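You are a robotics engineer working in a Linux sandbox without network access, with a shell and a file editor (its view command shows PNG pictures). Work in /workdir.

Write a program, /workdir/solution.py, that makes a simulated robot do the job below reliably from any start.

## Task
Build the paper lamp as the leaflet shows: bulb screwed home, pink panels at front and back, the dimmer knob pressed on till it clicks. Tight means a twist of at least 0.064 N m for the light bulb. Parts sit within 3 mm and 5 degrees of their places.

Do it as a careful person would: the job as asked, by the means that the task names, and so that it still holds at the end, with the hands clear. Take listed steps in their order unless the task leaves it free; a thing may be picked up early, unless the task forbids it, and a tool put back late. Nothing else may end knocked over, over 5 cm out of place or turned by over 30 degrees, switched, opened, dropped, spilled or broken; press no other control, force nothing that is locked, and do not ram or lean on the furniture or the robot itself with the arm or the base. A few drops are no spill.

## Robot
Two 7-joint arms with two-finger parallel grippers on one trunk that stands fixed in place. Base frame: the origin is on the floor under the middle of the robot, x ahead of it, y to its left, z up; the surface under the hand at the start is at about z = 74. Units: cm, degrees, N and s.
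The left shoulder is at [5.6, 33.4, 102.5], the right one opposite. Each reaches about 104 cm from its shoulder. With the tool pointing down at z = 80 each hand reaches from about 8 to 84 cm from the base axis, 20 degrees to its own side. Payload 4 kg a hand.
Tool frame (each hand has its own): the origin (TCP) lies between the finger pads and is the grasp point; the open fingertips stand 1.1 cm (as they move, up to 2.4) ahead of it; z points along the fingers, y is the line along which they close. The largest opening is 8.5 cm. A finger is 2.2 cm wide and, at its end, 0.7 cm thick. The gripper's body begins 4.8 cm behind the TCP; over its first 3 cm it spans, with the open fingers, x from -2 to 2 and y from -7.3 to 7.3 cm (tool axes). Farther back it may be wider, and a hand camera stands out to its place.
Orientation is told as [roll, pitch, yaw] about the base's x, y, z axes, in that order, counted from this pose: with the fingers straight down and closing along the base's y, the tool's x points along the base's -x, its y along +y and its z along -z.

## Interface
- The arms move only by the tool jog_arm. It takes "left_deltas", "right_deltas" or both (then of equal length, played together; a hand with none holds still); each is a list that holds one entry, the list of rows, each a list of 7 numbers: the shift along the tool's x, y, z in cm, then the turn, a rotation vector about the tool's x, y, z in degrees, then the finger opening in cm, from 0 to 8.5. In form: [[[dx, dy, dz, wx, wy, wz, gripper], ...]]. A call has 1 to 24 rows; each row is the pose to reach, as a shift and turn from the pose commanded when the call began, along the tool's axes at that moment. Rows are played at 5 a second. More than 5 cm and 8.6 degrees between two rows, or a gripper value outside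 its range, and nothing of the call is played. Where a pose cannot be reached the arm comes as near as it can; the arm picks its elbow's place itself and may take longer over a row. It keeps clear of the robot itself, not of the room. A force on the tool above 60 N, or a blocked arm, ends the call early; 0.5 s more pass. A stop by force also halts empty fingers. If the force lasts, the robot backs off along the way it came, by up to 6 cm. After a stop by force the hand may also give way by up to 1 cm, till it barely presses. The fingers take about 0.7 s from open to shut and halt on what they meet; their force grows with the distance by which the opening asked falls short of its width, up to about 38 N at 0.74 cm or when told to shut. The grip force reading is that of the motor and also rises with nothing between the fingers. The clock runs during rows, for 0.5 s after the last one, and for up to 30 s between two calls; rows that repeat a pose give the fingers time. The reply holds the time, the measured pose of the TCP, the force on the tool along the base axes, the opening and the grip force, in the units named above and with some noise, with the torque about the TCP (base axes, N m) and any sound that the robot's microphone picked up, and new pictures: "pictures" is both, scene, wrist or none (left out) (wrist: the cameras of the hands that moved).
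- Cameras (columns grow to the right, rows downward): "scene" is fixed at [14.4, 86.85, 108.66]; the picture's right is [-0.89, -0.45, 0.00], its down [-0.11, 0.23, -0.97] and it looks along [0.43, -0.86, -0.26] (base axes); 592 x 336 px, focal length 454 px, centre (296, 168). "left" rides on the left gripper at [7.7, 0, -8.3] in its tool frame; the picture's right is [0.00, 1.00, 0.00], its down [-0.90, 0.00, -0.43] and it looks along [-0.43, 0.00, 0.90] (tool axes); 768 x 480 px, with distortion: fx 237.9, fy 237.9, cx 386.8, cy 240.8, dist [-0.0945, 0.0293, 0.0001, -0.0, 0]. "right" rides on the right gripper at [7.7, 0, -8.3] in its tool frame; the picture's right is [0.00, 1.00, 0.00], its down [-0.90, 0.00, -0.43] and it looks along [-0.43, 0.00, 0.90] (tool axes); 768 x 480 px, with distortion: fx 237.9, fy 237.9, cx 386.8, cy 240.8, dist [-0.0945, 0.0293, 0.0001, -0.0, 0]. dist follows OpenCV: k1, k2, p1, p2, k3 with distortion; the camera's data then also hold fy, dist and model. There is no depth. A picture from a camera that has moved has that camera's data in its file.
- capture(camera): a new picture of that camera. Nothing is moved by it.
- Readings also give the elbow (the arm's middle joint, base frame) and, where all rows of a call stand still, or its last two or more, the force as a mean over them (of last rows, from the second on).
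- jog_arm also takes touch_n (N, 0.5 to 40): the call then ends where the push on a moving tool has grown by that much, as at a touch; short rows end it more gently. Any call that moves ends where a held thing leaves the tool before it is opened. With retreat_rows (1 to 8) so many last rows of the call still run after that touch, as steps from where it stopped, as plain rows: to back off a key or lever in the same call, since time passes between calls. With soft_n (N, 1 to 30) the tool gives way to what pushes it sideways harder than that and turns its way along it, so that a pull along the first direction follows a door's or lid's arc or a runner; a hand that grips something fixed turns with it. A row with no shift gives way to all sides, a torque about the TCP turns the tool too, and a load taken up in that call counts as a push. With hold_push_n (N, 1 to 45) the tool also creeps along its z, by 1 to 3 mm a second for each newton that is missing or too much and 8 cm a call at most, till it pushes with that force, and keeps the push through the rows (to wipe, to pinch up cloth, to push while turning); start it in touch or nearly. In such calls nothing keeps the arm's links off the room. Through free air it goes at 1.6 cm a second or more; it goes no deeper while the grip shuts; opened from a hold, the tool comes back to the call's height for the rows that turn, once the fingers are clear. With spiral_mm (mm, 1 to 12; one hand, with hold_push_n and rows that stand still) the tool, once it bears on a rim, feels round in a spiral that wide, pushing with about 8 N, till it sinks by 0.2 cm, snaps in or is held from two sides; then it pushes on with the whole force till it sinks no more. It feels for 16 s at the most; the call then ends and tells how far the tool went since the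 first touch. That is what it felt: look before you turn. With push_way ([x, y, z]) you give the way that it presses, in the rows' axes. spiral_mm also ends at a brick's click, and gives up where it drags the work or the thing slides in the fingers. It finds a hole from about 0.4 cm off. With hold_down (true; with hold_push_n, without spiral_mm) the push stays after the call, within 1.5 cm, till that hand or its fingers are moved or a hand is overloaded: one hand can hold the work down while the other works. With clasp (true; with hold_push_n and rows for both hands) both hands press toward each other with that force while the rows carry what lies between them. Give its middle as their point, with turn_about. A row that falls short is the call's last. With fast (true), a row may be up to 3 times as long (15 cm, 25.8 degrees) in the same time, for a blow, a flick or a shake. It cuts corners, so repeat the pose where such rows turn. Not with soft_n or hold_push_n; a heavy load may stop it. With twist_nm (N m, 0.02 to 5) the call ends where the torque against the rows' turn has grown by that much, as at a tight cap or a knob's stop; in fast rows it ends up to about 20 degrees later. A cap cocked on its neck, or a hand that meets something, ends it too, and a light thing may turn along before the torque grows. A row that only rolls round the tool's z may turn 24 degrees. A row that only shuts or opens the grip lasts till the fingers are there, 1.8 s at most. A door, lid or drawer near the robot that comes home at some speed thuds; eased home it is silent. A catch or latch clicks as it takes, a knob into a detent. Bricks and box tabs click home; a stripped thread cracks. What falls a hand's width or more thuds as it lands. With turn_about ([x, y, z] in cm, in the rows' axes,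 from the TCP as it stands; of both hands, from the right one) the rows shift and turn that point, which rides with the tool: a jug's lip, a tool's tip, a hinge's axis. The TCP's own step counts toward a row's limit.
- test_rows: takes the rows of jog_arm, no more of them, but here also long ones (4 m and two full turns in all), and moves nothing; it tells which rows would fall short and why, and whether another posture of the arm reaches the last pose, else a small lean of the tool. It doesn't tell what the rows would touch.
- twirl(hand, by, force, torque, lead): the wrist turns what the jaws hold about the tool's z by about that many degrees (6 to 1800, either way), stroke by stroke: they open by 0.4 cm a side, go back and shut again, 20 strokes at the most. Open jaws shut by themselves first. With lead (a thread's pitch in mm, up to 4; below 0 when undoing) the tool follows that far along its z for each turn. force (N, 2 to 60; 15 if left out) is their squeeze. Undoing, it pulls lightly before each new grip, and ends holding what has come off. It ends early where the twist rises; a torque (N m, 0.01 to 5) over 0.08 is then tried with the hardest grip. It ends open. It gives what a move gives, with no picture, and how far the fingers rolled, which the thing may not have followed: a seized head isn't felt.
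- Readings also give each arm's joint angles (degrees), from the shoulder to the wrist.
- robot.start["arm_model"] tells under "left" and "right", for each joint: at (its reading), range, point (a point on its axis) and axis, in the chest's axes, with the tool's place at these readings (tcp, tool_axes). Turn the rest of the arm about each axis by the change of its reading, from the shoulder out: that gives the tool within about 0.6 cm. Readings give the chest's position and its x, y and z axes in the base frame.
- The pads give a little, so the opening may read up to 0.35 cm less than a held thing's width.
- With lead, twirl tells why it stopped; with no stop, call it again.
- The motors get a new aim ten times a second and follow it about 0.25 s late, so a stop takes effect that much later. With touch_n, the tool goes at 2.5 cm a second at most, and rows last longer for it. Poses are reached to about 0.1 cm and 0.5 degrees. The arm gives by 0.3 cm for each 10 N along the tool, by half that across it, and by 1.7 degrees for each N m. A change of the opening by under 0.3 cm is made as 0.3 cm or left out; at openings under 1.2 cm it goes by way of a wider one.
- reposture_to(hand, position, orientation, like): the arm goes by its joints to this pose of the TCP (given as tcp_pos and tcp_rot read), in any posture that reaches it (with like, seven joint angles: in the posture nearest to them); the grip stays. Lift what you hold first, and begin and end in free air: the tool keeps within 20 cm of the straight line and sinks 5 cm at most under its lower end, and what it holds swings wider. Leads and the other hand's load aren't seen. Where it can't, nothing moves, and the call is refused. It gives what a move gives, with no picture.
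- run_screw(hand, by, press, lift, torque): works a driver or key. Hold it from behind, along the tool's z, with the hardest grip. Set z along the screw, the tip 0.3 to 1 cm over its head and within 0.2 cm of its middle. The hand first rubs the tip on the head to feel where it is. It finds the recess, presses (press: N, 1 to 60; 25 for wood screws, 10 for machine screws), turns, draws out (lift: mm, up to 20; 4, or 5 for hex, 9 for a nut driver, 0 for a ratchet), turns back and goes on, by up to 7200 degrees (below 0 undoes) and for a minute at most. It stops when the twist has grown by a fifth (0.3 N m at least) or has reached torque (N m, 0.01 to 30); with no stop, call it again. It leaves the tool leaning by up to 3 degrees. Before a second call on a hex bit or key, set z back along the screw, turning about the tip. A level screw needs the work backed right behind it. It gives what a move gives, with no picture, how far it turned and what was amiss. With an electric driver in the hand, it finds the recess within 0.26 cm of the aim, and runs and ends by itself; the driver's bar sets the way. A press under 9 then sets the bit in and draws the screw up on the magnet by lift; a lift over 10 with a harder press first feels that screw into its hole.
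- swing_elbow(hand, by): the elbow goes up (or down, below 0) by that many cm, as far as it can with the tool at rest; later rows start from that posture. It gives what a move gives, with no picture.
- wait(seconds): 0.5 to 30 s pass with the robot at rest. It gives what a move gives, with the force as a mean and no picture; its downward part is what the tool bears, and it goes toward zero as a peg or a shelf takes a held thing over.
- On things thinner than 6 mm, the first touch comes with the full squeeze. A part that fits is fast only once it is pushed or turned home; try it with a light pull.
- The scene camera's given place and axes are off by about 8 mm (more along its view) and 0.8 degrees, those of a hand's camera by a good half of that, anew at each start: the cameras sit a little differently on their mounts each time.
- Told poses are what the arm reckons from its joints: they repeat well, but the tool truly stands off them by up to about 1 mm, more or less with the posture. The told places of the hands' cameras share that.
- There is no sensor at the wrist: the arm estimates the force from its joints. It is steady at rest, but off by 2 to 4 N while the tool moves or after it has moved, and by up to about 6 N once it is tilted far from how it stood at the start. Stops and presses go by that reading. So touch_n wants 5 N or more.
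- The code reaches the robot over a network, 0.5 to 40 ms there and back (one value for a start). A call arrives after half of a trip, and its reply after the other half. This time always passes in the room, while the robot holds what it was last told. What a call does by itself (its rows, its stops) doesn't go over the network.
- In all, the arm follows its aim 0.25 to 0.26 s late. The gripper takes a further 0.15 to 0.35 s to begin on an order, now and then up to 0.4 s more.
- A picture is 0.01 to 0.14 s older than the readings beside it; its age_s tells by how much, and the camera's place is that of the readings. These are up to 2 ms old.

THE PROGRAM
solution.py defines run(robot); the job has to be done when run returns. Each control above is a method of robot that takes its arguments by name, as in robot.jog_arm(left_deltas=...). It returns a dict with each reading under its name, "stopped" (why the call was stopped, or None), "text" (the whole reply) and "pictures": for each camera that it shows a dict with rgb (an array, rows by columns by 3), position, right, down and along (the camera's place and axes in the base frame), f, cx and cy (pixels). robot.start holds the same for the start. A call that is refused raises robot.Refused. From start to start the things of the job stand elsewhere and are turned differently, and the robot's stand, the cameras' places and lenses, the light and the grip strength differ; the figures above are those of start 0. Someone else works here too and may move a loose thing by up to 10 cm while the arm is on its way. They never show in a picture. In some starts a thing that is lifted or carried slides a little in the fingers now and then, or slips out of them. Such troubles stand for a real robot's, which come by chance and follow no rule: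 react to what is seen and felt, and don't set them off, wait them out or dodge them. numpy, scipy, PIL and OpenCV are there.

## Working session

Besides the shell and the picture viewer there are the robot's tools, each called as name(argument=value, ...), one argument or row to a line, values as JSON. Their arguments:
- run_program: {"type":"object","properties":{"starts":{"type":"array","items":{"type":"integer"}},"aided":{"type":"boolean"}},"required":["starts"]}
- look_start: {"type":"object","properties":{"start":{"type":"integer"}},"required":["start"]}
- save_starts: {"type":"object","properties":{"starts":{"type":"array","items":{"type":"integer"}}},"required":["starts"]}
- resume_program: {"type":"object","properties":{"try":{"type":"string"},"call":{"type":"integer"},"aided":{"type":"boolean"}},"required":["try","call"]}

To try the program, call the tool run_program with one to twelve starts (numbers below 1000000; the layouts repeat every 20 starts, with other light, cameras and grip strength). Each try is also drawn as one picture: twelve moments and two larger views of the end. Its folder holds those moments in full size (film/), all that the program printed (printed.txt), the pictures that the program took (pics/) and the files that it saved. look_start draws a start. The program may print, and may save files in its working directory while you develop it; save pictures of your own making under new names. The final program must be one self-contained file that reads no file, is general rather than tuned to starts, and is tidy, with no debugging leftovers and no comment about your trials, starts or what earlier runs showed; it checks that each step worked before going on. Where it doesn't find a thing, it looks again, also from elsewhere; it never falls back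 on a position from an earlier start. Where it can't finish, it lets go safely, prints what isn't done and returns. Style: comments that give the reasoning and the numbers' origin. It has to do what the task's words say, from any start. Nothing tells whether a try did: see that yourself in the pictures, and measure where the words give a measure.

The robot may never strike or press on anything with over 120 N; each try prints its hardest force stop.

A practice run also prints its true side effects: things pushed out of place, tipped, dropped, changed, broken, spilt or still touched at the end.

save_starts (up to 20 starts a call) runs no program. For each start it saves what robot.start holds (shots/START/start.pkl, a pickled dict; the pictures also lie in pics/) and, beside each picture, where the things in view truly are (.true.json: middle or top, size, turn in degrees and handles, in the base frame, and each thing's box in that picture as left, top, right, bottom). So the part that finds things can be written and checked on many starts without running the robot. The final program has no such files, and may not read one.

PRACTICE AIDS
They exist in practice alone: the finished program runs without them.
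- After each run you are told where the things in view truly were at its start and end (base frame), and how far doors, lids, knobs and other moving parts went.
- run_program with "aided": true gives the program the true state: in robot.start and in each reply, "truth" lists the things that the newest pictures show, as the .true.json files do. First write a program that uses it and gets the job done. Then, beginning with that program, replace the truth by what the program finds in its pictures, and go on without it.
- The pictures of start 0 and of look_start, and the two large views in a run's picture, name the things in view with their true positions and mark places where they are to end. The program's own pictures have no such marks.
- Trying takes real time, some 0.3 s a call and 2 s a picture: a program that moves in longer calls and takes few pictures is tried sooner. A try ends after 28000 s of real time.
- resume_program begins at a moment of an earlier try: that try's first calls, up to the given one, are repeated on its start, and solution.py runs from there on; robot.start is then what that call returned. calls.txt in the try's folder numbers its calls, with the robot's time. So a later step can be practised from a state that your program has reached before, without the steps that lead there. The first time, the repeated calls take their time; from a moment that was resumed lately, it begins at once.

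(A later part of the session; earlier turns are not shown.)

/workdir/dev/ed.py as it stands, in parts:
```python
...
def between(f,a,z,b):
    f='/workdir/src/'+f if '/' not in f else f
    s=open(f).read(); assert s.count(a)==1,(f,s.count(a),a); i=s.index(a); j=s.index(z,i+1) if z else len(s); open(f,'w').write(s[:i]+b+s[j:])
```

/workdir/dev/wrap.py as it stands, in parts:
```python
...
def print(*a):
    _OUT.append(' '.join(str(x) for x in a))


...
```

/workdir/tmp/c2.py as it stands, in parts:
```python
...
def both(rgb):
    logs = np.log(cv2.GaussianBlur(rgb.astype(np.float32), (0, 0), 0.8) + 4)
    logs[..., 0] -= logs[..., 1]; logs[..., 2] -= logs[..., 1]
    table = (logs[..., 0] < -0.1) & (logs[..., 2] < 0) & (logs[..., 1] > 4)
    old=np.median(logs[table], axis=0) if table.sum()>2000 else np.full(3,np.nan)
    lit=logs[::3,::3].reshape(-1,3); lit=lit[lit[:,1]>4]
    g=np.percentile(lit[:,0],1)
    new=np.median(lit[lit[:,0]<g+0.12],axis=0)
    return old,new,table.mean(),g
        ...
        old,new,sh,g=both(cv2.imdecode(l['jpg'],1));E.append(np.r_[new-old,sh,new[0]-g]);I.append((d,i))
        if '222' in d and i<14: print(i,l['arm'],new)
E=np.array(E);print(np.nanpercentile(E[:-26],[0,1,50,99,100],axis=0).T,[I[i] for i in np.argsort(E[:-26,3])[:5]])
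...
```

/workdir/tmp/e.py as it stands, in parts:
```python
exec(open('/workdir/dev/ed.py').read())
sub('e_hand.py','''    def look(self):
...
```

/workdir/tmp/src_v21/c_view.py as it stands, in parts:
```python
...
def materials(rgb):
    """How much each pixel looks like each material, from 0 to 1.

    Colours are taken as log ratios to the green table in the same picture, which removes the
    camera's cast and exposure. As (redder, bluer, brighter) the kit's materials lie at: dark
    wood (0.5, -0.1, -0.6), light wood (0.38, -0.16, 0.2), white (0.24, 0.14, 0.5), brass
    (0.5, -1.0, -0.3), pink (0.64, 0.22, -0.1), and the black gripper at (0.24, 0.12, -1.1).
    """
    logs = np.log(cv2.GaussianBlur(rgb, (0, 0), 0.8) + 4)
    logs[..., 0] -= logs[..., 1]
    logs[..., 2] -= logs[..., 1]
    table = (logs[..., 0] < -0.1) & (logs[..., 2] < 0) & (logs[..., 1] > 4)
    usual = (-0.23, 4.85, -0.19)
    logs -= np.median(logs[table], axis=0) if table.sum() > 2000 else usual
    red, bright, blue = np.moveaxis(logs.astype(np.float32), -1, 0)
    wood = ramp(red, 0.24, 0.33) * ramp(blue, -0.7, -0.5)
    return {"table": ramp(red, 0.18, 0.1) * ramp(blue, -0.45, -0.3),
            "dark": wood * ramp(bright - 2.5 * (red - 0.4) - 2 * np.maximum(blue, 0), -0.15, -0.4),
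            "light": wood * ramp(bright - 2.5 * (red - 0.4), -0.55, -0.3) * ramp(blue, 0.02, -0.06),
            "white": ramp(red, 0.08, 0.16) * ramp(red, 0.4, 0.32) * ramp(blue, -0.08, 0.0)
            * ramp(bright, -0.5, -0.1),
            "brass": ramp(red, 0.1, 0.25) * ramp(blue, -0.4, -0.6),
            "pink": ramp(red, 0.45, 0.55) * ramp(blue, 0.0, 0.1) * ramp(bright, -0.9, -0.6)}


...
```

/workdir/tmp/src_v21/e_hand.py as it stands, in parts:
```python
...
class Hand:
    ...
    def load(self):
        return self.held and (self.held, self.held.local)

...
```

View /workdir/tmp/a.png

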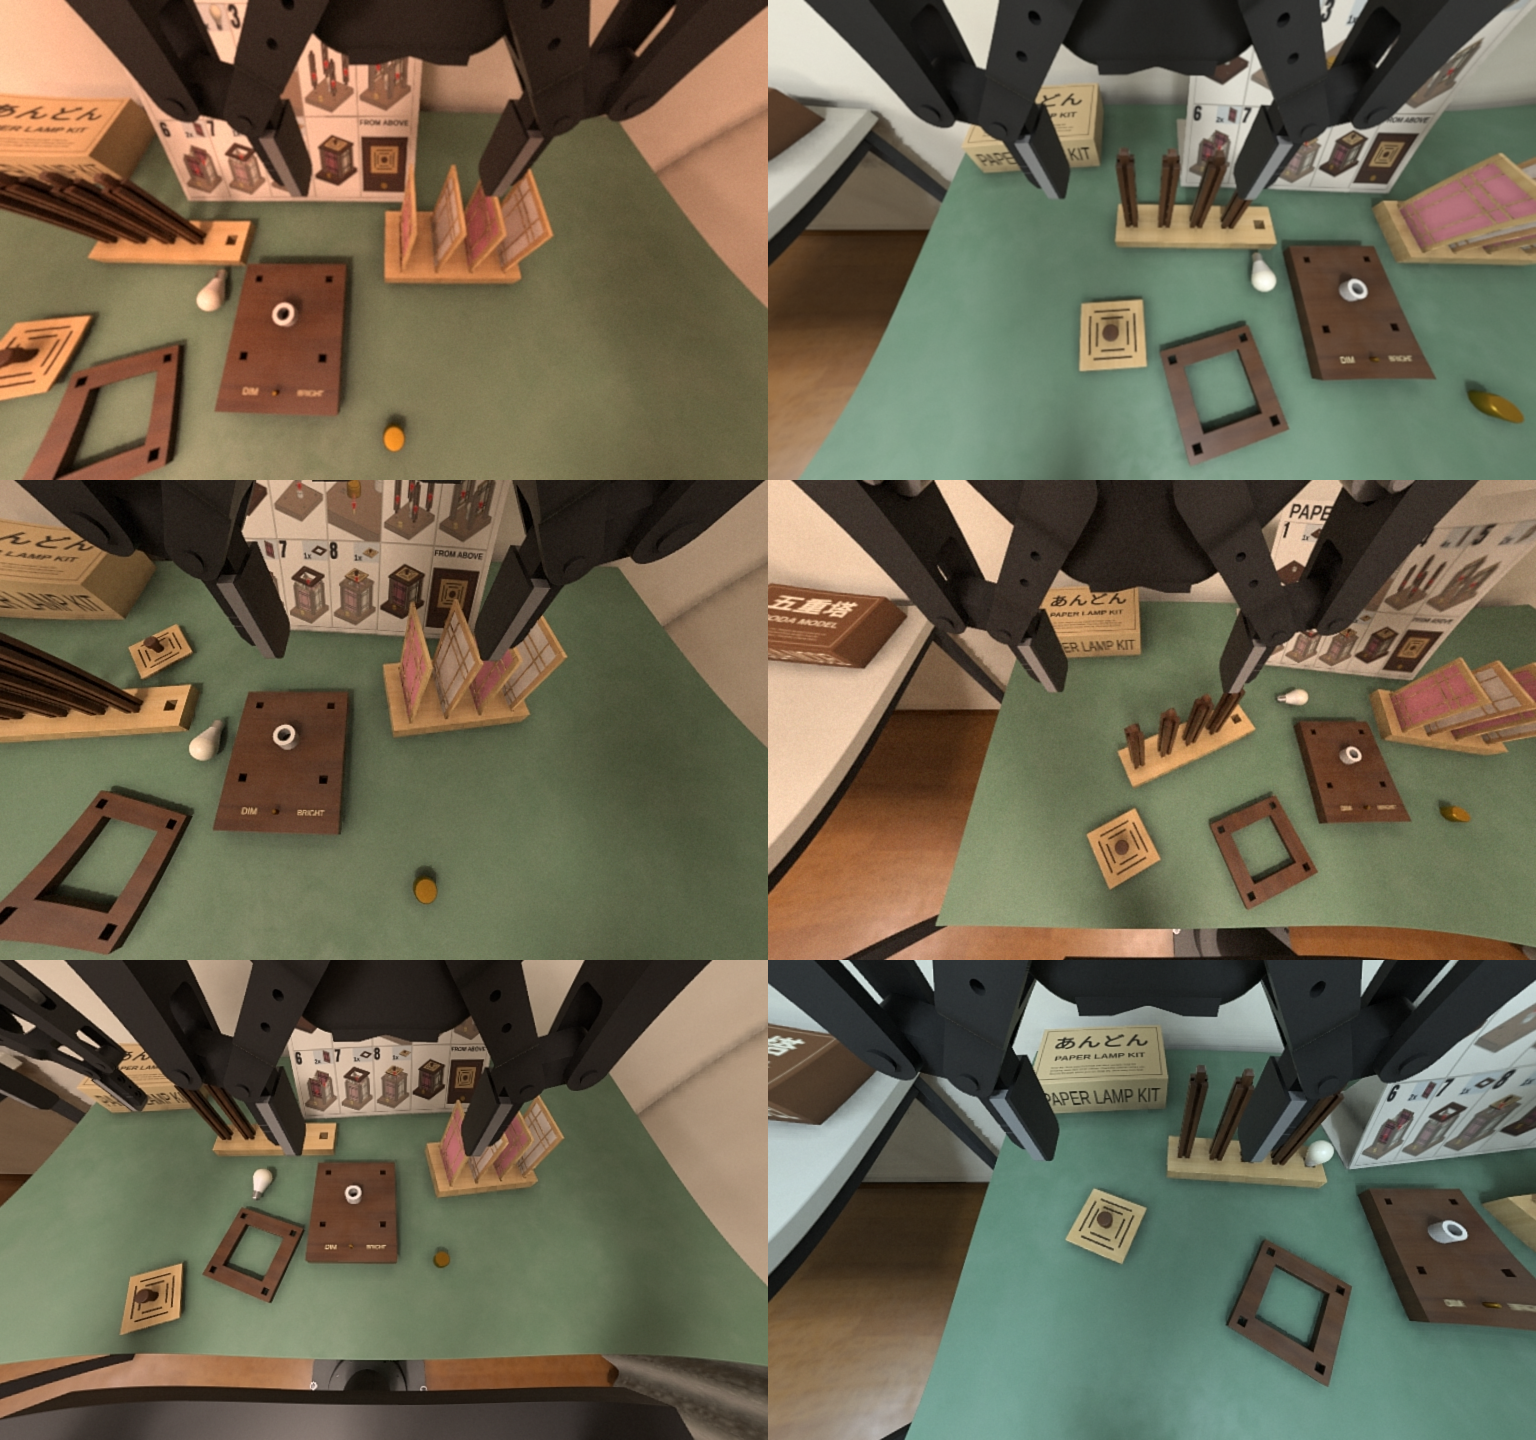

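```bash
cd /workdir && python3 - <<'EOF'
exec(open('dev/ed.py').read())
between('c_view.py','''    table = (logs[..., 0] < -0.1)''','''    red, bright, blue =''','''    # Under any cast the table is the least red thing in the picture, and it fills a tenth of it
    # or more. The black gripper is left out, since its ratios are mostly grain.
    lit = logs[::3, ::3].reshape(-1, 3)
    lit = lit[lit[:, 1] > np.percentile(lit[:, 1], 95) - 1.3]
    logs -= np.median(lit[lit[:, 0] < np.percentile(lit[:, 0], 1) + 0.12], axis=0)
''')
s=open('tmp/c2.py').read().replace("lit=lit[lit[:,1]>4]","lit=lit[lit[:,1]>np.percentile(lit[:,1],95)-1.3]").split("ims=[]")[0]
open('tmp/c2.py','w').write(s.replace("if '222' in d and i<14","if 0"))
EOF
python3 tmp/c2.py; cat > tmp/c3.py <<'EOF'
import pickle,numpy as np,os
np.set_printoptions(precision=2,suppress=True,linewidth=200)
A=[];N=[]
for n in sorted(map(int,os.listdir('shots'))):
    st=pickle.load(open(f'shots/{n}/start.pkl','rb'))
    for h in ('left','right'):
        p=st['pictures'][h];N.append((n,h[0]))
        A.append([p['f'],p['fy']-p['f'],p['cx'],p['cy'],*p['dist'][:2],*p['rgb'].shape[:2],*st[h+'_tcp_pos'],*st[h+'_tcp_rot'],*st['chest position'],st['chest axes'][0][1]*57.3])
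A=np.array(A)
for k,nm in enumerate('f dfy cx cy k1 k2 h w x y z r p yaw chx chy chz chyaw'.split()): print(nm,np.percentile(A[:,k],[0,2,50,98,100]),N[A[:,k].argmin()],N[A[:,k].argmax()])
D=pickle.load(open('tmp/col.pkl','rb'))
f=lambda c:(lambda l:np.array([l[0]-l[1],l[2]-l[1],l[1]]))(np.log(c+4))
for k,j,sg in (('pink lamp panel',1,1),('pink lamp panel',2,1),('grooved post',2,1),('grooved post',2,-1),('post holder',2,1)):
    L=sorted((sg*(f(d[2][k])-f(d[2]['table']))[j],d[0],d[1]) for d in D if k in d[2] and len(d[4][k])>25);print(k,j,[(round(float(a),2),b,c) for a,b,c in L[:6]])
EOF
python3 tmp/c3.py; dev/mk.sh dev/wrap.py
```

```text
[[-0.03 -0.02 -0.    0.01  0.01]
 [-0.09 -0.07  0.01  0.13  0.15]
 [-0.01 -0.01  0.    0.01  0.01]
 [ 0.02  0.02  0.03  0.03  0.04]]
[[-0.   -0.   -0.    0.    0.  ]
 [-0.03 -0.01  0.    0.01  0.02]
 [-0.   -0.   -0.    0.    0.  ]
 [ 0.1   0.13  0.31  0.54  0.68]
 [ 0.02  0.02  0.03  0.04  0.05]] [('runs/027_start231', 54), ('runs/027_start231', 50), ('runs/027_start231', 52), ('runs/026_start211', 57), ('runs/026_start211', 55)]
f [237.9 237.9 237.9 237.9 237.9] (0, 'l') (0, 'l')
dfy [0. 0. 0. 0. 0.] (0, 'l') (0, 'l')
cx [386.8 386.8 386.8 386.8 386.8] (0, 'l') (0, 'l')
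cy [240.8 240.8 240.8 240.8 240.8] (0, 'l') (0, 'l')
k1 [-0.09 -0.09 -0.09 -0.09 -0.09] (0, 'l') (0, 'l')
k2 [0.03 0.03 0.03 0.03 0.03] (0, 'l') (0, 'l')
h [480. 480. 480. 480. 480.] (0, 'l') (0, 'l')
w [768. 768. 768. 768. 768.] (0, 'l') (0, 'l')
x [33.32 37.33 46.64 54.06 56.15] (5111, 'r') (5108, 'l')
y [-54.53 -22.16   7.99  41.96  45.2 ] (5111, 'r') (5135, 'l')
z [ 99.14  99.44 104.78 109.96 110.12] (5131, 'l') (5158, 'r')
r [-0.2  -0.1   0.    0.18  0.2 ] (0, 'l') (2, 'l')
p [-0.3 -0.2  0.   0.1  0.2] (5065, 'r') (5074, 'l')
yaw [-0.3 -0.2  0.   0.1  0.3] (5026, 'r') (5120, 'r')
chx [-0.02 -0.02  0.    0.02  0.02] (0, 'l') (222, 'l')
chy [-0.02 -0.02  0.    0.02  0.03] (5004, 'l') (5087, 'l')
chz [102.46 102.46 102.48 102.5  102.51] (5, 'l') (5037, 'l')
chyaw [-0.02 -0.02 -0.02  0.    0.  ] (0, 'l') (6, 'l')
pink lamp panel 1 [(-0.04, 5151, 'l'), (-0.02, 5124, 'l'), (-0.01, 5054, 'r'), (-0.01, 5105, 'r'), (-0.01, 5003, 'l'), (-0.01, 5074, 'r')]
pink lamp panel 2 [(-0.82, 5123, 'r'), (-0.77, 1, 'r'), (-0.72, 5061, 'r'), (-0.71, 5143, 'r'), (-0.68, 5001, 'r'), (-0.65, 5041, 'l')]
grooved post 2 [(-2.62, 5019, 'r'), (-2.04, 5056, 'r'), (-1.92, 5059, 'r'), (-1.86, 5009, 'r'), (-1.85, 5119, 'r'), (-1.85, 5020, 'r')]
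grooved post 2 [(0.58, 5091, 'l'), (0.64, 0, 'l'), (0.69, 5017, 'l'), (0.7, 5061, 'l'), (0.7, 8, 'l'), (0.71, 5079, 'l')]
post holder 2 [(-0.17, 5081, 'r'), (-0.16, 11, 'r'), (-0.14, 5012, 'l'), (-0.13, 5091, 'r'), (-0.12, 1, 'r'), (-0.02, 5138, 'l')]
1898 solution.py
```

```bash
cd /workdir && dev/mk.sh dev/wrap.py && wc -l solution.py src/*.py && awk 'length>100' src/*.py | head && cat dev/mk.sh dev/lg.sh && python -c "import ast;ast.parse(open('solution.py').read())"
```

```text
1898 solution.py
  1898 solution.py
    92 src/a_head.py
   253 src/b_shapes.py
   212 src/c_view.py
   201 src/d_find.py
   299 src/e_hand.py
   701 src/f_job.py
  3656 total
#!/bin/bash
cd /workdir; cat src/[a-z]_*.py "$@" > solution.py; python3 -m py_compile solution.py && wc -l solution.py
#!/bin/bash
# compact log: lg.sh RUN_DIR [from-pattern]
sed -e 's/  */ /g' -e 's/\[ /[/g' -e 's/ \]/]/g' -e "s/stopped in row \([0-9]*\) ([a-z]* hand): the force on the tool changed by.*/touch \1/" /workdir/runs/$1/debug.txt | grep -v -e "touch [0-9]*$" -e "\['stops so far: [0-9]*'\]" | cut -c1-${W:-150}
```

run_program(
  starts=[222,5037,5079,5029,5048,5142,5071,5121,5002,5152,5151,5124],
  aided=true,
)

```text
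start 222: the program ran to its end; ended at 1139 s after 869 calls; force stops 0; side effects: none; picture: runs/036_start222/film.png
truly, at the start (base frame, cm): grooved post middle [59.9, 27.7, 83.2], turned -91.0 degrees; grooved post middle [59.8, 22.5, 83.2], turned -91.0 degrees; grooved post middle [59.8, 17.3, 83.2], turned -91.0 degrees; grooved post middle [59.7, 12.1, 83.2], turned -91.0 degrees; pink lamp panel middle [58.9, -21.0, 81.5], turned -1.0 degrees; white lamp panel middle [58.8, -26.0, 81.5], turned -1.0 degrees; pink lamp panel middle [58.7, -30.6, 81.5], turned -1.0 degrees; white lamp panel middle [58.6, -35.6, 81.5], turned -1.0 degrees; top frame middle [35.7, 15.5, 74.6], turned -75.0 degrees; lamp lid middle [42.8, 30.1, 75.6], turned 4.0 degrees; light bulb middle [51.6, 7.5, 75.4], turned -38.0 degrees; dimmer knob middle [33.9, -19.2, 74.8], turned -95.0 degrees; panel holder middle [58.8, -28.3, 75.3], turned -91.0 degrees; lamp plinth middle [45.9, -5.0, 76.2], turned -90.0 degrees; post holder middle [59.8, 17.2, 75.1], turned -91.0 degrees; lamp leaflet middle [77.9, -2.3, 87.3], turned -91.0 degrees
truly, at the end (base frame, cm): grooved post middle [42.7, 0.2, 83.6], turned -88.0 degrees; grooved post middle [42.8, -10.2, 83.6], turned 0.0 degrees; grooved post middle [53.1, 0.2, 83.6], turned -2.0 degrees; grooved post middle [53.1, -10.2, 83.6], turned 0.0 degrees; pink lamp panel middle [42.8, -5.0, 83.5], turned 90.0 degrees; white lamp panel middle [47.9, -10.2, 83.5], turned 0.0 degrees; top frame middle [48.0, -5.0, 91.2], turned 0.0 degrees; lamp lid middle [47.9, -5.0, 92.8], turned -180.0 degrees; dimmer knob middle [38.7, -5.0, 77.5], turned 175.0 degrees; panel holder middle [58.7, -28.5, 75.3], turned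 -91.0 degrees; post holder middle [59.8, 17.2, 75.1], turned -91.0 degrees; lamp plinth middle [45.9, -5.0, 76.2], turned -90.0 degrees
Setback: the plinth is not where it was.
Setback: the knob slipped out of the fingers.
The lamp is built.
calls 869 pictures 156 real 1393 cpu 100

start 5037: the program ran to its end; ended at 886 s after 703 calls; force stops 0; side effects: none; picture: runs/036_start5037/film.png
truly, at the start (base frame, cm): grooved post middle [56.6, 30.7, 83.2], turned -85.0 degrees; grooved post middle [57.0, 25.5, 83.2], turned -85.0 degrees; grooved post middle [57.4, 20.3, 83.2], turned -85.0 degrees; grooved post middle [57.8, 15.1, 83.2], turned -85.0 degrees; pink lamp panel middle [60.2, -26.1, 81.5], turned 8.0 degrees; white lamp panel middle [60.9, -31.0, 81.5], turned 8.0 degrees; pink lamp panel middle [61.5, -35.6, 81.5], turned 8.0 degrees; white lamp panel middle [62.2, -40.5, 81.5], turned 8.0 degrees; top frame middle [37.9, 10.2, 74.6], turned -103.0 degrees; lamp lid middle [70.2, 17.5, 75.6], turned 130.0 degrees; light bulb middle [53.2, 2.1, 75.4], turned -45.0 degrees; dimmer knob middle [35.6, -27.4, 74.8], turned 62.0 degrees; lamp plinth middle [50.9, -10.0, 76.2], turned -90.0 degrees; post holder middle [57.4, 20.2, 75.1], turned -85.0 degrees; panel holder middle [61.2, -33.3, 75.3], turned -82.0 degrees; lamp leaflet middle [83.8, -18.3, 87.3], turned -94.0 degrees
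truly, at the end (base frame, cm): grooved post middle [47.7, -4.8, 83.6], turned -90.0 degrees; grooved post middle [47.7, -15.2, 83.6], turned -180.0 degrees; grooved post middle [58.1, -4.8, 83.6], turned 0.0 degrees; grooved post middle [58.1, -15.2, 83.6], turned -180.0 degrees; pink lamp panel middle [47.7, -10.1, 83.5], turned 90.0 degrees; white lamp panel middle [52.9, -15.2, 83.5], turned 0.0 degrees; top frame middle [52.9, -10.0, 91.2], turned -90.0 degrees; lamp lid middle [52.9, -10.0, 92.7], turned 90.0 degrees; dimmer knob middle [43.7, -10.0, 77.5], turned -27.0 degrees; panel holder middle [61.1, -33.3, 75.3], turned -83.0 degrees; post holder middle [57.4, 20.2, 75.1], turned -85.0 degrees; lamp plinth middle [50.9, -10.0, 76.2], turned -90.0 degrees
The lamp is built.
calls 703 pictures 128 real 1108 cpu 57

start 5079: the program ran to its end; ended at 856 s after 671 calls; force stops 0; side effects: none; picture: runs/036_start5079/film.png
truly, at the start (base frame, cm): grooved post middle [47.2, 34.6, 83.2], turned -65.0 degrees; grooved post middle [49.4, 29.9, 83.2], turned -65.0 degrees; grooved post middle [51.6, 25.1, 83.2], turned -65.0 degrees; grooved post middle [53.8, 20.4, 83.2], turned -65.0 degrees; pink lamp panel middle [57.5, -20.4, 81.5], turned -10.0 degrees; white lamp panel middle [56.7, -25.3, 81.5], turned -10.0 degrees; pink lamp panel middle [55.9, -29.8, 81.5], turned -10.0 degrees; white lamp panel middle [55.1, -34.7, 81.5], turned -10.0 degrees; top frame middle [33.0, 13.8, 74.6], turned -159.0 degrees; lamp lid middle [33.4, 36.8, 75.6], turned 29.0 degrees; light bulb middle [61.5, 1.7, 75.4], turned 129.0 degrees; dimmer knob middle [37.8, -22.5, 74.8], turned -147.0 degrees; lamp plinth middle [45.9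, -5.0, 76.2], turned -90.0 degrees; post holder middle [51.6, 25.1, 75.1], turned -65.0 degrees; panel holder middle [56.3, -27.6, 75.3], turned -100.0 degrees; lamp leaflet middle [79.4, -11.4, 87.3], turned -96.0 degrees
truly, at the end (base frame, cm): grooved post middle [42.7, 0.2, 83.6], turned 0.0 degrees; grooved post middle [42.7, -10.2, 83.6], turned 0.0 degrees; grooved post middle [53.1, 0.2, 83.6], turned -1.0 degrees; grooved post middle [53.1, -10.2, 83.6], turned 0.0 degrees; pink lamp panel middle [42.7, -5.1, 83.5], turned 90.0 degrees; white lamp panel middle [47.9, -10.3, 83.5], turned 0.0 degrees; white lamp panel middle [47.9, 0.2, 83.5], turned 0.0 degrees; top frame middle [47.9, -5.0, 91.2], turned -90.0 degrees; lamp lid middle [47.9, -5.0, 92.7], turned 180.0 degrees; dimmer knob middle [38.7, -5.0, 77.5], turned 124.0 degrees; post holder middle [51.6, 25.1, 75.1], turned -65.0 degrees; panel holder middle [56.3, -27.7, 75.3], turned -99.0 degrees; lamp plinth middle [45.9, -5.0, 76.2], turned -90.0 degrees
The lamp is built.
calls 671 pictures 128 real 1078 cpu 53

start 5029: the program ran to its end; ended at 997 s after 759 calls; force stops 0; side effects: none; picture: runs/036_start5029/film.png
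truly, at the start (base frame, cm): grooved post middle [62.6, 28.4, 83.2], turned -90.0 degrees; grooved post middle [62.6, 23.2, 83.2], turned -90.0 degrees; grooved post middle [62.5, 18.0, 83.2], turned -90.0 degrees; grooved post middle [62.5, 12.8, 83.2], turned -90.0 degrees; pink lamp panel middle [54.9, -17.6, 81.5], turned 7.0 degrees; white lamp panel middle [55.5, -22.6, 81.5], turned 7.0 degrees; pink lamp panel middle [56.1, -27.1, 81.5], turned 7.0 degrees; white lamp panel middle [56.7, -32.1, 81.5], turned 7.0 degrees; top frame middle [38.1, 17.3, 74.6], turned -108.0 degrees; lamp lid middle [30.2, 33.0, 75.6], turned -164.0 degrees; light bulb middle [51.2, 18.7, 75.4], turned 130.0 degrees; dimmer knob middle [36.9, -15.2, 74.8], turned -145.0 degrees; post holder middle [62.5, 17.9, 75.1], turned -90.0 degrees; lamp plinth middle [45.9, 0.0, 76.2], turned -90.0 degrees; panel holder middle [55.8, -24.9, 75.3], turned -83.0 degrees
truly, at the end (base frame, cm): grooved post middle [42.7, 5.2, 83.6], turned -90.0 degrees; grooved post middle [42.7, -5.2, 83.6], turned 0.0 degrees; grooved post middle [53.1, 5.2, 83.6], turned 0.0 degrees; grooved post middle [53.1, -5.2, 83.6], turned 0.0 degrees; white lamp panel middle [48.0, -5.2, 83.5], turned 0.0 degrees; pink lamp panel middle [42.7, 0.0, 83.5], turned 90.0 degrees; top frame middle [47.9, 0.0, 91.2], turned -90.0 degrees; lamp lid middle [47.9, 0.0, 92.8], turned 0.0 degrees; dimmer knob middle [38.7, 0.0, 77.5], turned 127.0 degrees; panel holder middle [55.8, -24.8, 75.3], turned -82.0 degrees; post holder middle [62.5, 17.9, 75.1], turned -90.0 degrees
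The lamp is built.
calls 759 pictures 136 real 1218 cpu 73

start 5048: the program ran to its end; ended at 959 s after 745 calls; force stops 0; side effects: none; picture: runs/036_start5048/film.png
truly, at the start (base frame, cm): grooved post middle [56.1, 33.4, 83.2], turned -79.0 degrees; grooved post middle [57.1, 28.3, 83.2], turned -79.0 degrees; grooved post middle [58.2, 23.2, 83.2], turned -79.0 degrees; grooved post middle [59.2, 18.1, 83.2], turned -79.0 degrees; pink lamp panel middle [57.5, -22.0, 81.5], turned 7.0 degrees; white lamp panel middle [58.1, -26.9, 81.5], turned 7.0 degrees; pink lamp panel middle [58.7, -31.5, 81.5], turned 7.0 degrees; white lamp panel middle [59.4, -36.4, 81.5], turned 7.0 degrees; top frame middle [31.4, 24.0, 74.6], turned -24.0 degrees; lamp lid middle [32.0, 40.9, 75.6], turned -57.0 degrees; light bulb middle [46.1, 16.3, 75.4], turned -131.0 degrees; dimmer knob middle [38.8, -17.9, 74.8], turned -170.0 degrees; post holder middle [58.2, 23.1, 75.1], turned -79.0 degrees; lamp plinth middle [45.9, 0.0, 76.2], turned -90.0 degrees; beige kit box middle [81.9, 52.0, 77.5], turned -87.0 degrees
truly, at the end (base frame, cm): grooved post middle [42.7, 5.2, 83.6], turned -89.0 degrees; grooved post middle [42.7, -5.2, 83.6], turned -2.0 degrees; grooved post middle [53.1, 5.2, 83.6], turned 0.0 degrees; grooved post middle [53.1, -5.2, 83.6], turned 0.0 degrees; white lamp panel middle [47.9, -5.2, 83.5], turned 0.0 degrees; pink lamp panel middle [42.8, 0.0, 83.5], turned 90.0 degrees; top frame middle [47.9, 0.0, 91.2], turned 180.0 degrees; lamp lid middle [47.9, 0.0, 92.8], turned 90.0 degrees; dimmer knob middle [38.7, 0.0, 77.5], turned 101.0 degrees; panel holder middle [58.4, -29.4, 75.3], turned -82.0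 degrees; post holder middle [58.2, 23.1, 75.1], turned -79.0 degrees
Setback: the bulb slipped out of the fingers.
The lamp is built.
calls 745 pictures 137 real 1190 cpu 61

start 5142: the program ran to its end; ended at 858 s after 682 calls; force stops 0; side effects: none; picture: runs/036_start5142/film.png
truly, at the start (base frame, cm): grooved post middle [59.9, 27.7, 83.2], turned -91.0 degrees; grooved post middle [59.8, 22.5, 83.2], turned -91.0 degrees; grooved post middle [59.8, 17.3, 83.2], turned -91.0 degrees; grooved post middle [59.7, 12.1, 83.2], turned -91.0 degrees; pink lamp panel middle [58.9, -21.0, 81.5], turned -1.0 degrees; white lamp panel middle [58.8, -26.0, 81.5], turned -1.0 degrees; pink lamp panel middle [58.7, -30.6, 81.5], turned -1.0 degrees; white lamp panel middle [58.6, -35.6, 81.5], turned -1.0 degrees; top frame middle [35.7, 15.5, 74.6], turned -75.0 degrees; lamp lid middle [42.8, 30.1, 75.6], turned 4.0 degrees; light bulb middle [51.6, 7.5, 75.4], turned -38.0 degrees; dimmer knob middle [33.9, -19.2, 74.8], turned -95.0 degrees; lamp plinth middle [45.9, -5.0, 76.2], turned -90.0 degrees; lamp leaflet middle [77.9, -2.3, 87.3], turned -91.0 degrees; panel holder middle [58.8, -28.3, 75.3], turned -91.0 degrees; post holder middle [59.8, 17.2, 75.1], turned -91.0 degrees
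truly, at the end (base frame, cm): grooved post middle [42.7, 0.2, 83.6], turned -89.0 degrees; grooved post middle [42.8, -10.2, 83.6], turned 0.0 degrees; grooved post middle [53.1, 0.3, 83.6], turned -1.0 degrees; grooved post middle [53.2, -10.1, 83.6], turned 1.0 degrees; pink lamp panel middle [42.8, -5.0, 83.5], turned 90.0 degrees; white lamp panel middle [47.9, -10.1, 83.5], turned 0.0 degrees; top frame middle [47.9, -4.9, 91.2], turned 1.0 degrees; lamp lid middle [47.9, -4.9, 92.7], turned -180.0 degrees; dimmer knob middle [38.7, -5.0, 77.5], turned 177.0 degrees; panel holder middle [58.8, -28.3, 75.3], turned -91.0 degrees; post holder middle [59.7, 17.2, 75.1], turned -91.0 degrees; lamp plinth middle [45.9, -5.0, 76.2], turned -89.0 degrees
The lamp is built.
calls 682 pictures 128 real 1093 cpu 61

start 5071: the program ran to its end; ended at 123 s after 110 calls; force stops 0; side effects: none; picture: runs/036_start5071/film.png
truly, at the start (base frame, cm): grooved post middle [67.7, 31.3, 83.2], turned -80.0 degrees; grooved post middle [68.6, 26.2, 83.2], turned -80.0 degrees; grooved post middle [69.5, 21.1, 83.2], turned -80.0 degrees; grooved post middle [70.4, 15.9, 83.2], turned -80.0 degrees; pink lamp panel middle [64.9, -23.0, 81.5], turned 7.0 degrees; white lamp panel middle [65.5, -27.9, 81.5], turned 7.0 degrees; pink lamp panel middle [66.1, -32.5, 81.5], turned 7.0 degrees; white lamp panel middle [66.8, -37.4, 81.5], turned 7.0 degrees; top frame middle [49.1, 9.9, 74.6], turned 100.0 degrees; lamp lid middle [44.8, 24.6, 75.6], turned -6.0 degrees; light bulb middle [69.7, 3.4, 75.4], turned -168.0 degrees; dimmer knob middle [43.7, -21.4, 74.8], turned -168.0 degrees; lamp plinth middle [55.9, -10.0, 76.2], turned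 -90.0 degrees; panel holder middle [65.8, -30.2, 75.3], turned -83.0 degrees; post holder middle [69.5, 21.0, 75.1], turned -80.0 degrees; lamp leaflet middle [89.9, -15.1, 87.3], turned -89.0 degrees
truly, at the end (base frame, cm): grooved post middle [67.7, 31.3, 83.2], turned -80.0 degrees; grooved post middle [68.6, 26.2, 83.2], turned -80.0 degrees; grooved post middle [69.5, 21.1, 83.2], turned -80.0 degrees; grooved post middle [70.4, 15.9, 83.2], turned -80.0 degrees; pink lamp panel middle [64.9, -23.0, 81.5], turned 7.0 degrees; white lamp panel middle [65.5, -27.9, 81.5], turned 7.0 degrees; pink lamp panel middle [66.1, -32.5, 81.5], turned 7.0 degrees; white lamp panel middle [66.8, -37.4, 81.5], turned 7.0 degrees; top frame middle [49.1, 9.9, 74.6], turned 100.0 degrees; lamp lid middle [44.8, 24.6, 75.6], turned -6.0 degrees; light bulb middle [69.7, 3.4, 75.4], turned -168.0 degrees; dimmer knob middle [43.7, -21.4, 74.8], turned -168.0 degrees; panel holder middle [65.8, -30.2, 75.3], turned -83.0 degrees; post holder middle [69.5, 21.0, 75.1], turned -80.0 degrees; lamp plinth middle [55.9, -10.0, 76.2], turned -90.0 degrees
Stopped: the lid is nowhere to be seen. Not done: bulb, knob, posts, white panels, pink panels, top frame, lid.
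calls 110 pictures 26 real 130 cpu 11

start 5121: the program ran to its end; ended at 976 s after 763 calls; force stops 0; side effects: none; picture: runs/036_start5121/film.png
truly, at the start (base frame, cm): grooved post middle [59.2, 33.3, 83.2], turned -80.0 degrees; grooved post middle [60.1, 28.2, 83.2], turned -80.0 degrees; grooved post middle [61.0, 23.1, 83.2], turned -80.0 degrees; grooved post middle [61.9, 17.9, 83.2], turned -80.0 degrees; pink lamp panel middle [60.0, -29.8, 81.5], turned -30.0 degrees; white lamp panel middle [57.5, -34.1, 81.5], turned -30.0 degrees; pink lamp panel middle [55.2, -38.0, 81.5], turned -30.0 degrees; white lamp panel middle [52.6, -42.4, 81.5], turned -30.0 degrees; top frame middle [33.9, 19.9, 74.6], turned -72.0 degrees; lamp lid middle [40.4, 38.8, 75.6], turned 24.0 degrees; light bulb middle [50.1, 9.1, 75.4], turned -134.0 degrees; dimmer knob middle [33.5, -18.1, 74.8], turned 54.0 degrees; lamp plinth middle [45.9, -5.0, 76.2], turned -90.0 degrees; post holder middle [61.0, 23.0, 75.1], turned -80.0 degrees; panel holder middle [56.3, -36.1, 75.3], turned -120.0 degrees; lamp leaflet middle [80.3, -1.1, 87.3], turned -95.0 degrees
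truly, at the end (base frame, cm): grooved post middle [42.7, 0.2, 83.6], turned -90.0 degrees; grooved post middle [42.7, -10.2, 83.6], turned 0.0 degrees; grooved post middle [53.1, 0.2, 83.6], turned 0.0 degrees; grooved post middle [53.1, -10.2, 83.6], turned 0.0 degrees; pink lamp panel middle [42.8, -5.1, 83.5], turned 90.0 degrees; white lamp panel middle [48.0, -10.2, 83.5], turned 1.0 degrees; white lamp panel middle [47.9, 0.2, 83.5], turned 0.0 degrees; top frame middle [47.9, -5.0, 91.2], turned 0.0 degrees; lamp lid middle [47.9, -5.0, 92.8], turned -180.0 degrees; dimmer knob middle [38.7, -5.0, 77.5], turned -36.0 degrees; panel holder middle [56.3, -36.0, 75.3], turned -120.0 degrees; post holder middle [61.0, 23.0, 75.1], turned -80.0 degrees; lamp plinth middle [45.9, -5.0, 76.2], turned -90.0 degrees
Setback: the top frame is not where it was.
The lamp is built.
calls 763 pictures 142 real 1212 cpu 58

start 5002: the program ran to its end; ended at 930 s after 736 calls; force stops 0; side effects: none; picture: runs/036_start5002/film.png
truly, at the start (base frame, cm): grooved post middle [60.0, 27.7, 83.2], turned -91.0 degrees; grooved post middle [59.9, 22.5, 83.2], turned -91.0 degrees; grooved post middle [59.8, 17.3, 83.2], turned -91.0 degrees; grooved post middle [59.7, 12.1, 83.2], turned -91.0 degrees; pink lamp panel middle [58.9, -21.0, 81.5], turned -1.0 degrees; white lamp panel middle [58.8, -26.0, 81.5], turned -1.0 degrees; pink lamp panel middle [58.7, -30.6, 81.5], turned -1.0 degrees; white lamp panel middle [58.6, -35.6, 81.5], turned -1.0 degrees; top frame middle [35.7, 15.5, 74.6], turned -75.0 degrees; lamp lid middle [42.8, 30.1, 75.6], turned 4.0 degrees; light bulb middle [51.6, 7.5, 75.4], turned -38.0 degrees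; dimmer knob middle [33.9, -19.2, 74.8], turned -95.0 degrees; post holder middle [59.8, 17.2, 75.1], turned -91.0 degrees; lamp plinth middle [45.9, -5.0, 76.2], turned -90.0 degrees; panel holder middle [58.7, -28.3, 75.3], turned -91.0 degrees; lamp leaflet middle [77.9, -2.3, 87.3], turned -91.0 degrees
truly, at the end (base frame, cm): grooved post middle [42.8, 0.3, 83.6], turned -89.0 degrees; grooved post middle [42.8, -10.1, 83.6], turned -1.0 degrees; grooved post middle [53.2, 0.2, 83.6], turned 0.0 degrees; grooved post middle [53.1, -10.2, 83.6], turned 0.0 degrees; pink lamp panel middle [42.8, -5.0, 83.5], turned 90.0 degrees; white lamp panel middle [47.9, -10.2, 83.5], turned 0.0 degrees; top frame middle [48.0, -4.9, 91.2], turned 0.0 degrees; lamp lid middle [48.0, -5.0, 92.7], turned -180.0 degrees; dimmer knob middle [38.7, -4.9, 77.5], turned -10.0 degrees; panel holder middle [58.7, -28.5, 75.3], turned -91.0 degrees; post holder middle [59.8, 17.2, 75.1], turned -91.0 degrees; lamp plinth middle [45.9, -4.9, 76.2], turned -90.0 degrees
Setback: the knob slipped out of the fingers.
The lamp is built.
calls 736 pictures 136 real 1163 cpu 57

start 5152: the program ran to its end; ended at 982 s after 758 calls; force stops 0; side effects: none; picture: runs/036_start5152/film.png
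truly, at the start (base frame, cm): grooved post middle [64.3, 32.0, 83.2], turned -92.0 degrees; grooved post middle [64.1, 26.8, 83.2], turned -92.0 degrees; grooved post middle [63.9, 21.6, 83.2], turned -92.0 degrees; grooved post middle [63.7, 16.4, 83.2], turned -92.0 degrees; pink lamp panel middle [58.4, -24.9, 81.5], turned 16.0 degrees; white lamp panel middle [59.8, -29.7, 81.5], turned 16.0 degrees; pink lamp panel middle [61.1, -34.2, 81.5], turned 16.0 degrees; white lamp panel middle [62.4, -39.0, 81.5], turned 16.0 degrees; top frame middle [44.7, 14.3, 74.6], turned -96.0 degrees; lamp lid middle [44.0, 36.4, 75.6], turned -19.0 degrees; light bulb middle [59.5, 6.1, 75.4], turned -97.0 degrees; dimmer knob middle [32.9, -13.4, 74.8], turned -153.0 degrees; lamp plinth middle [50.9, -5.0, 76.2], turned -90.0 degrees; panel holder middle [60.4, -32.0, 75.3], turned -74.0 degrees; lamp leaflet middle [82.7, -16.1, 87.3], turned -94.0 degrees; post holder middle [63.9, 21.5, 75.1], turned -92.0 degrees
truly, at the end (base frame, cm): grooved post middle [47.7, 0.3, 83.6], turned -89.0 degrees; grooved post middle [47.8, -10.2, 83.6], turned 0.0 degrees; grooved post middle [58.1, 0.3, 83.6], turned -1.0 degrees; grooved post middle [58.1, -10.1, 83.6], turned 0.0 degrees; pink lamp panel middle [47.7, -5.0, 83.5], turned 90.0 degrees; white lamp panel middle [52.9, -10.1, 83.5], turned 1.0 degrees; top frame middle [52.9, -4.9, 91.2], turned 0.0 degrees; lamp lid middle [52.9, -4.9, 92.8], turned -179.0 degrees; dimmer knob middle [43.7, -5.0, 77.5], turned 119.0 degrees; panel holder middle [60.4, -32.0, 75.3], turned -74.0 degrees; post holder middle [63.9, 21.5, 75.1], turned -92.0 degrees; lamp plinth middle [50.9, -4.9, 76.2], turned -90.0 degrees
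The lamp is built.
calls 758 pictures 135 real 1223 cpu 74

start 5151: the program ran to its end; ended at 1029 s after 809 calls; force stops 0; side effects: none; picture: runs/036_start5151/film.png
truly, at the start (base frame, cm): grooved post middle [67.7, 31.3, 83.2], turned -80.0 degrees; grooved post middle [68.6, 26.2, 83.2], turned -80.0 degrees; grooved post middle [69.5, 21.1, 83.2], turned -80.0 degrees; grooved post middle [70.4, 16.0, 83.2], turned -80.0 degrees; pink lamp panel middle [64.9, -23.0, 81.5], turned 7.0 degrees; white lamp panel middle [65.6, -27.9, 81.5], turned 7.0 degrees; pink lamp panel middle [66.1, -32.5, 81.5], turned 7.0 degrees; white lamp panel middle [66.8, -37.4, 81.5], turned 7.0 degrees; top frame middle [49.1, 9.9, 74.6], turned 100.0 degrees; lamp lid middle [44.8, 24.6, 75.6], turned -6.0 degrees; light bulb middle [69.7, 3.4, 75.4], turned -168.0 degrees; dimmer knob middle [43.7, -21.4, 74.8], turned -168.0 degrees; lamp plinth middle [55.9, -10.0, 76.2], turned -90.0 degrees; panel holder middle [65.9, -30.2, 75.3], turned -83.0 degrees; post holder middle [69.5, 21.0, 75.1], turned -80.0 degrees; lamp leaflet middle [89.9, -15.1, 87.3], turned -89.0 degrees
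truly, at the end (base frame, cm): grooved post middle [52.8, -4.9, 83.6], turned -91.0 degrees; grooved post middle [52.6, -15.3, 83.6], turned -1.0 degrees; grooved post middle [63.1, -5.0, 83.6], turned -1.0 degrees; grooved post middle [63.0, -15.4, 83.6], turned -1.0 degrees; pink lamp panel middle [52.7, -10.1, 83.5], turned 89.0 degrees; white lamp panel middle [57.8, -15.4, 83.5], turned -1.0 degrees; top frame middle [57.9, -10.2, 91.2], turned 89.0 degrees; lamp lid middle [57.9, -10.2, 92.7], turned -90.0 degrees; dimmer knob middle [48.7, -10.0, 77.5], turned 147.0 degrees; panel holder middle [65.8, -30.1, 75.3], turned -83.0 degrees; post holder middle [69.5, 21.0, 75.1], turned -80.0 degrees; lamp plinth middle [55.9, -10.1, 76.2], turned -91.0 degrees
The lamp is built.
calls 809 pictures 149 real 1264 cpu 71

start 5124: the program ran to its end; ended at 92 s after 77 calls; force stops 0; side effects: none; picture: runs/036_start5124/film.png
truly, at the start (base frame, cm): grooved post middle [67.4, 28.9, 83.2], turned -89.0 degrees; grooved post middle [67.5, 23.7, 83.2], turned -89.0 degrees; grooved post middle [67.7, 18.5, 83.2], turned -89.0 degrees; grooved post middle [67.8, 13.3, 83.2], turned -89.0 degrees; pink lamp panel middle [60.9, -20.6, 81.5], turned -6.0 degrees; white lamp panel middle [60.4, -25.6, 81.5], turned -6.0 degrees; pink lamp panel middle [59.9, -30.1, 81.5], turned -6.0 degrees; white lamp panel middle [59.3, -35.1, 81.5], turned -6.0 degrees; top frame middle [41.1, 13.8, 74.6], turned -12.0 degrees; lamp lid middle [45.6, 36.8, 75.6], turned -148.0 degrees; light bulb middle [56.5, 10.1, 75.4], turned -171.0 degrees; dimmer knob middle [47.7, -20.6, 74.8], turned -152.0 degrees; lamp plinth middle [50.9, -5.0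, 76.2], turned -90.0 degrees; panel holder middle [60.1, -27.9, 75.3], turned -96.0 degrees; post holder middle [67.7, 18.4, 75.1], turned -89.0 degrees; lamp leaflet middle [85.4, -2.0, 87.3], turned -92.0 degrees
truly, at the end (base frame, cm): grooved post middle [67.4, 28.9, 83.2], turned -89.0 degrees; grooved post middle [67.5, 23.7, 83.2], turned -89.0 degrees; grooved post middle [67.7, 18.5, 83.2], turned -89.0 degrees; grooved post middle [67.8, 13.3, 83.2], turned -89.0 degrees; pink lamp panel middle [60.9, -20.6, 81.5], turned -6.0 degrees; white lamp panel middle [60.4, -25.6, 81.5], turned -6.0 degrees; pink lamp panel middle [59.9, -30.1, 81.5], turned -6.0 degrees; white lamp panel middle [59.3, -35.1, 81.5], turned -6.0 degrees; top frame middle [41.1, 13.8, 74.6], turned -12.0 degrees; lamp lid middle [45.6, 36.8, 75.6], turned -148.0 degrees; light bulb middle [56.5, 10.1, 75.4], turned -171.0 degrees; dimmer knob middle [47.7, -20.6, 74.8], turned -152.0 degrees; panel holder middle [60.1, -27.9, 75.3], turned -96.0 degrees; post holder middle [67.7, 18.4, 75.1], turned -89.0 degrees; lamp plinth middle [50.9, -5.0, 76.2], turned -90.0 degrees
Stopped: the pictures of the plinth do not agree. Not done: bulb, knob, posts, white panels, pink panels, top frame, lid.
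calls 77 pictures 18 real 88 cpu 3
```

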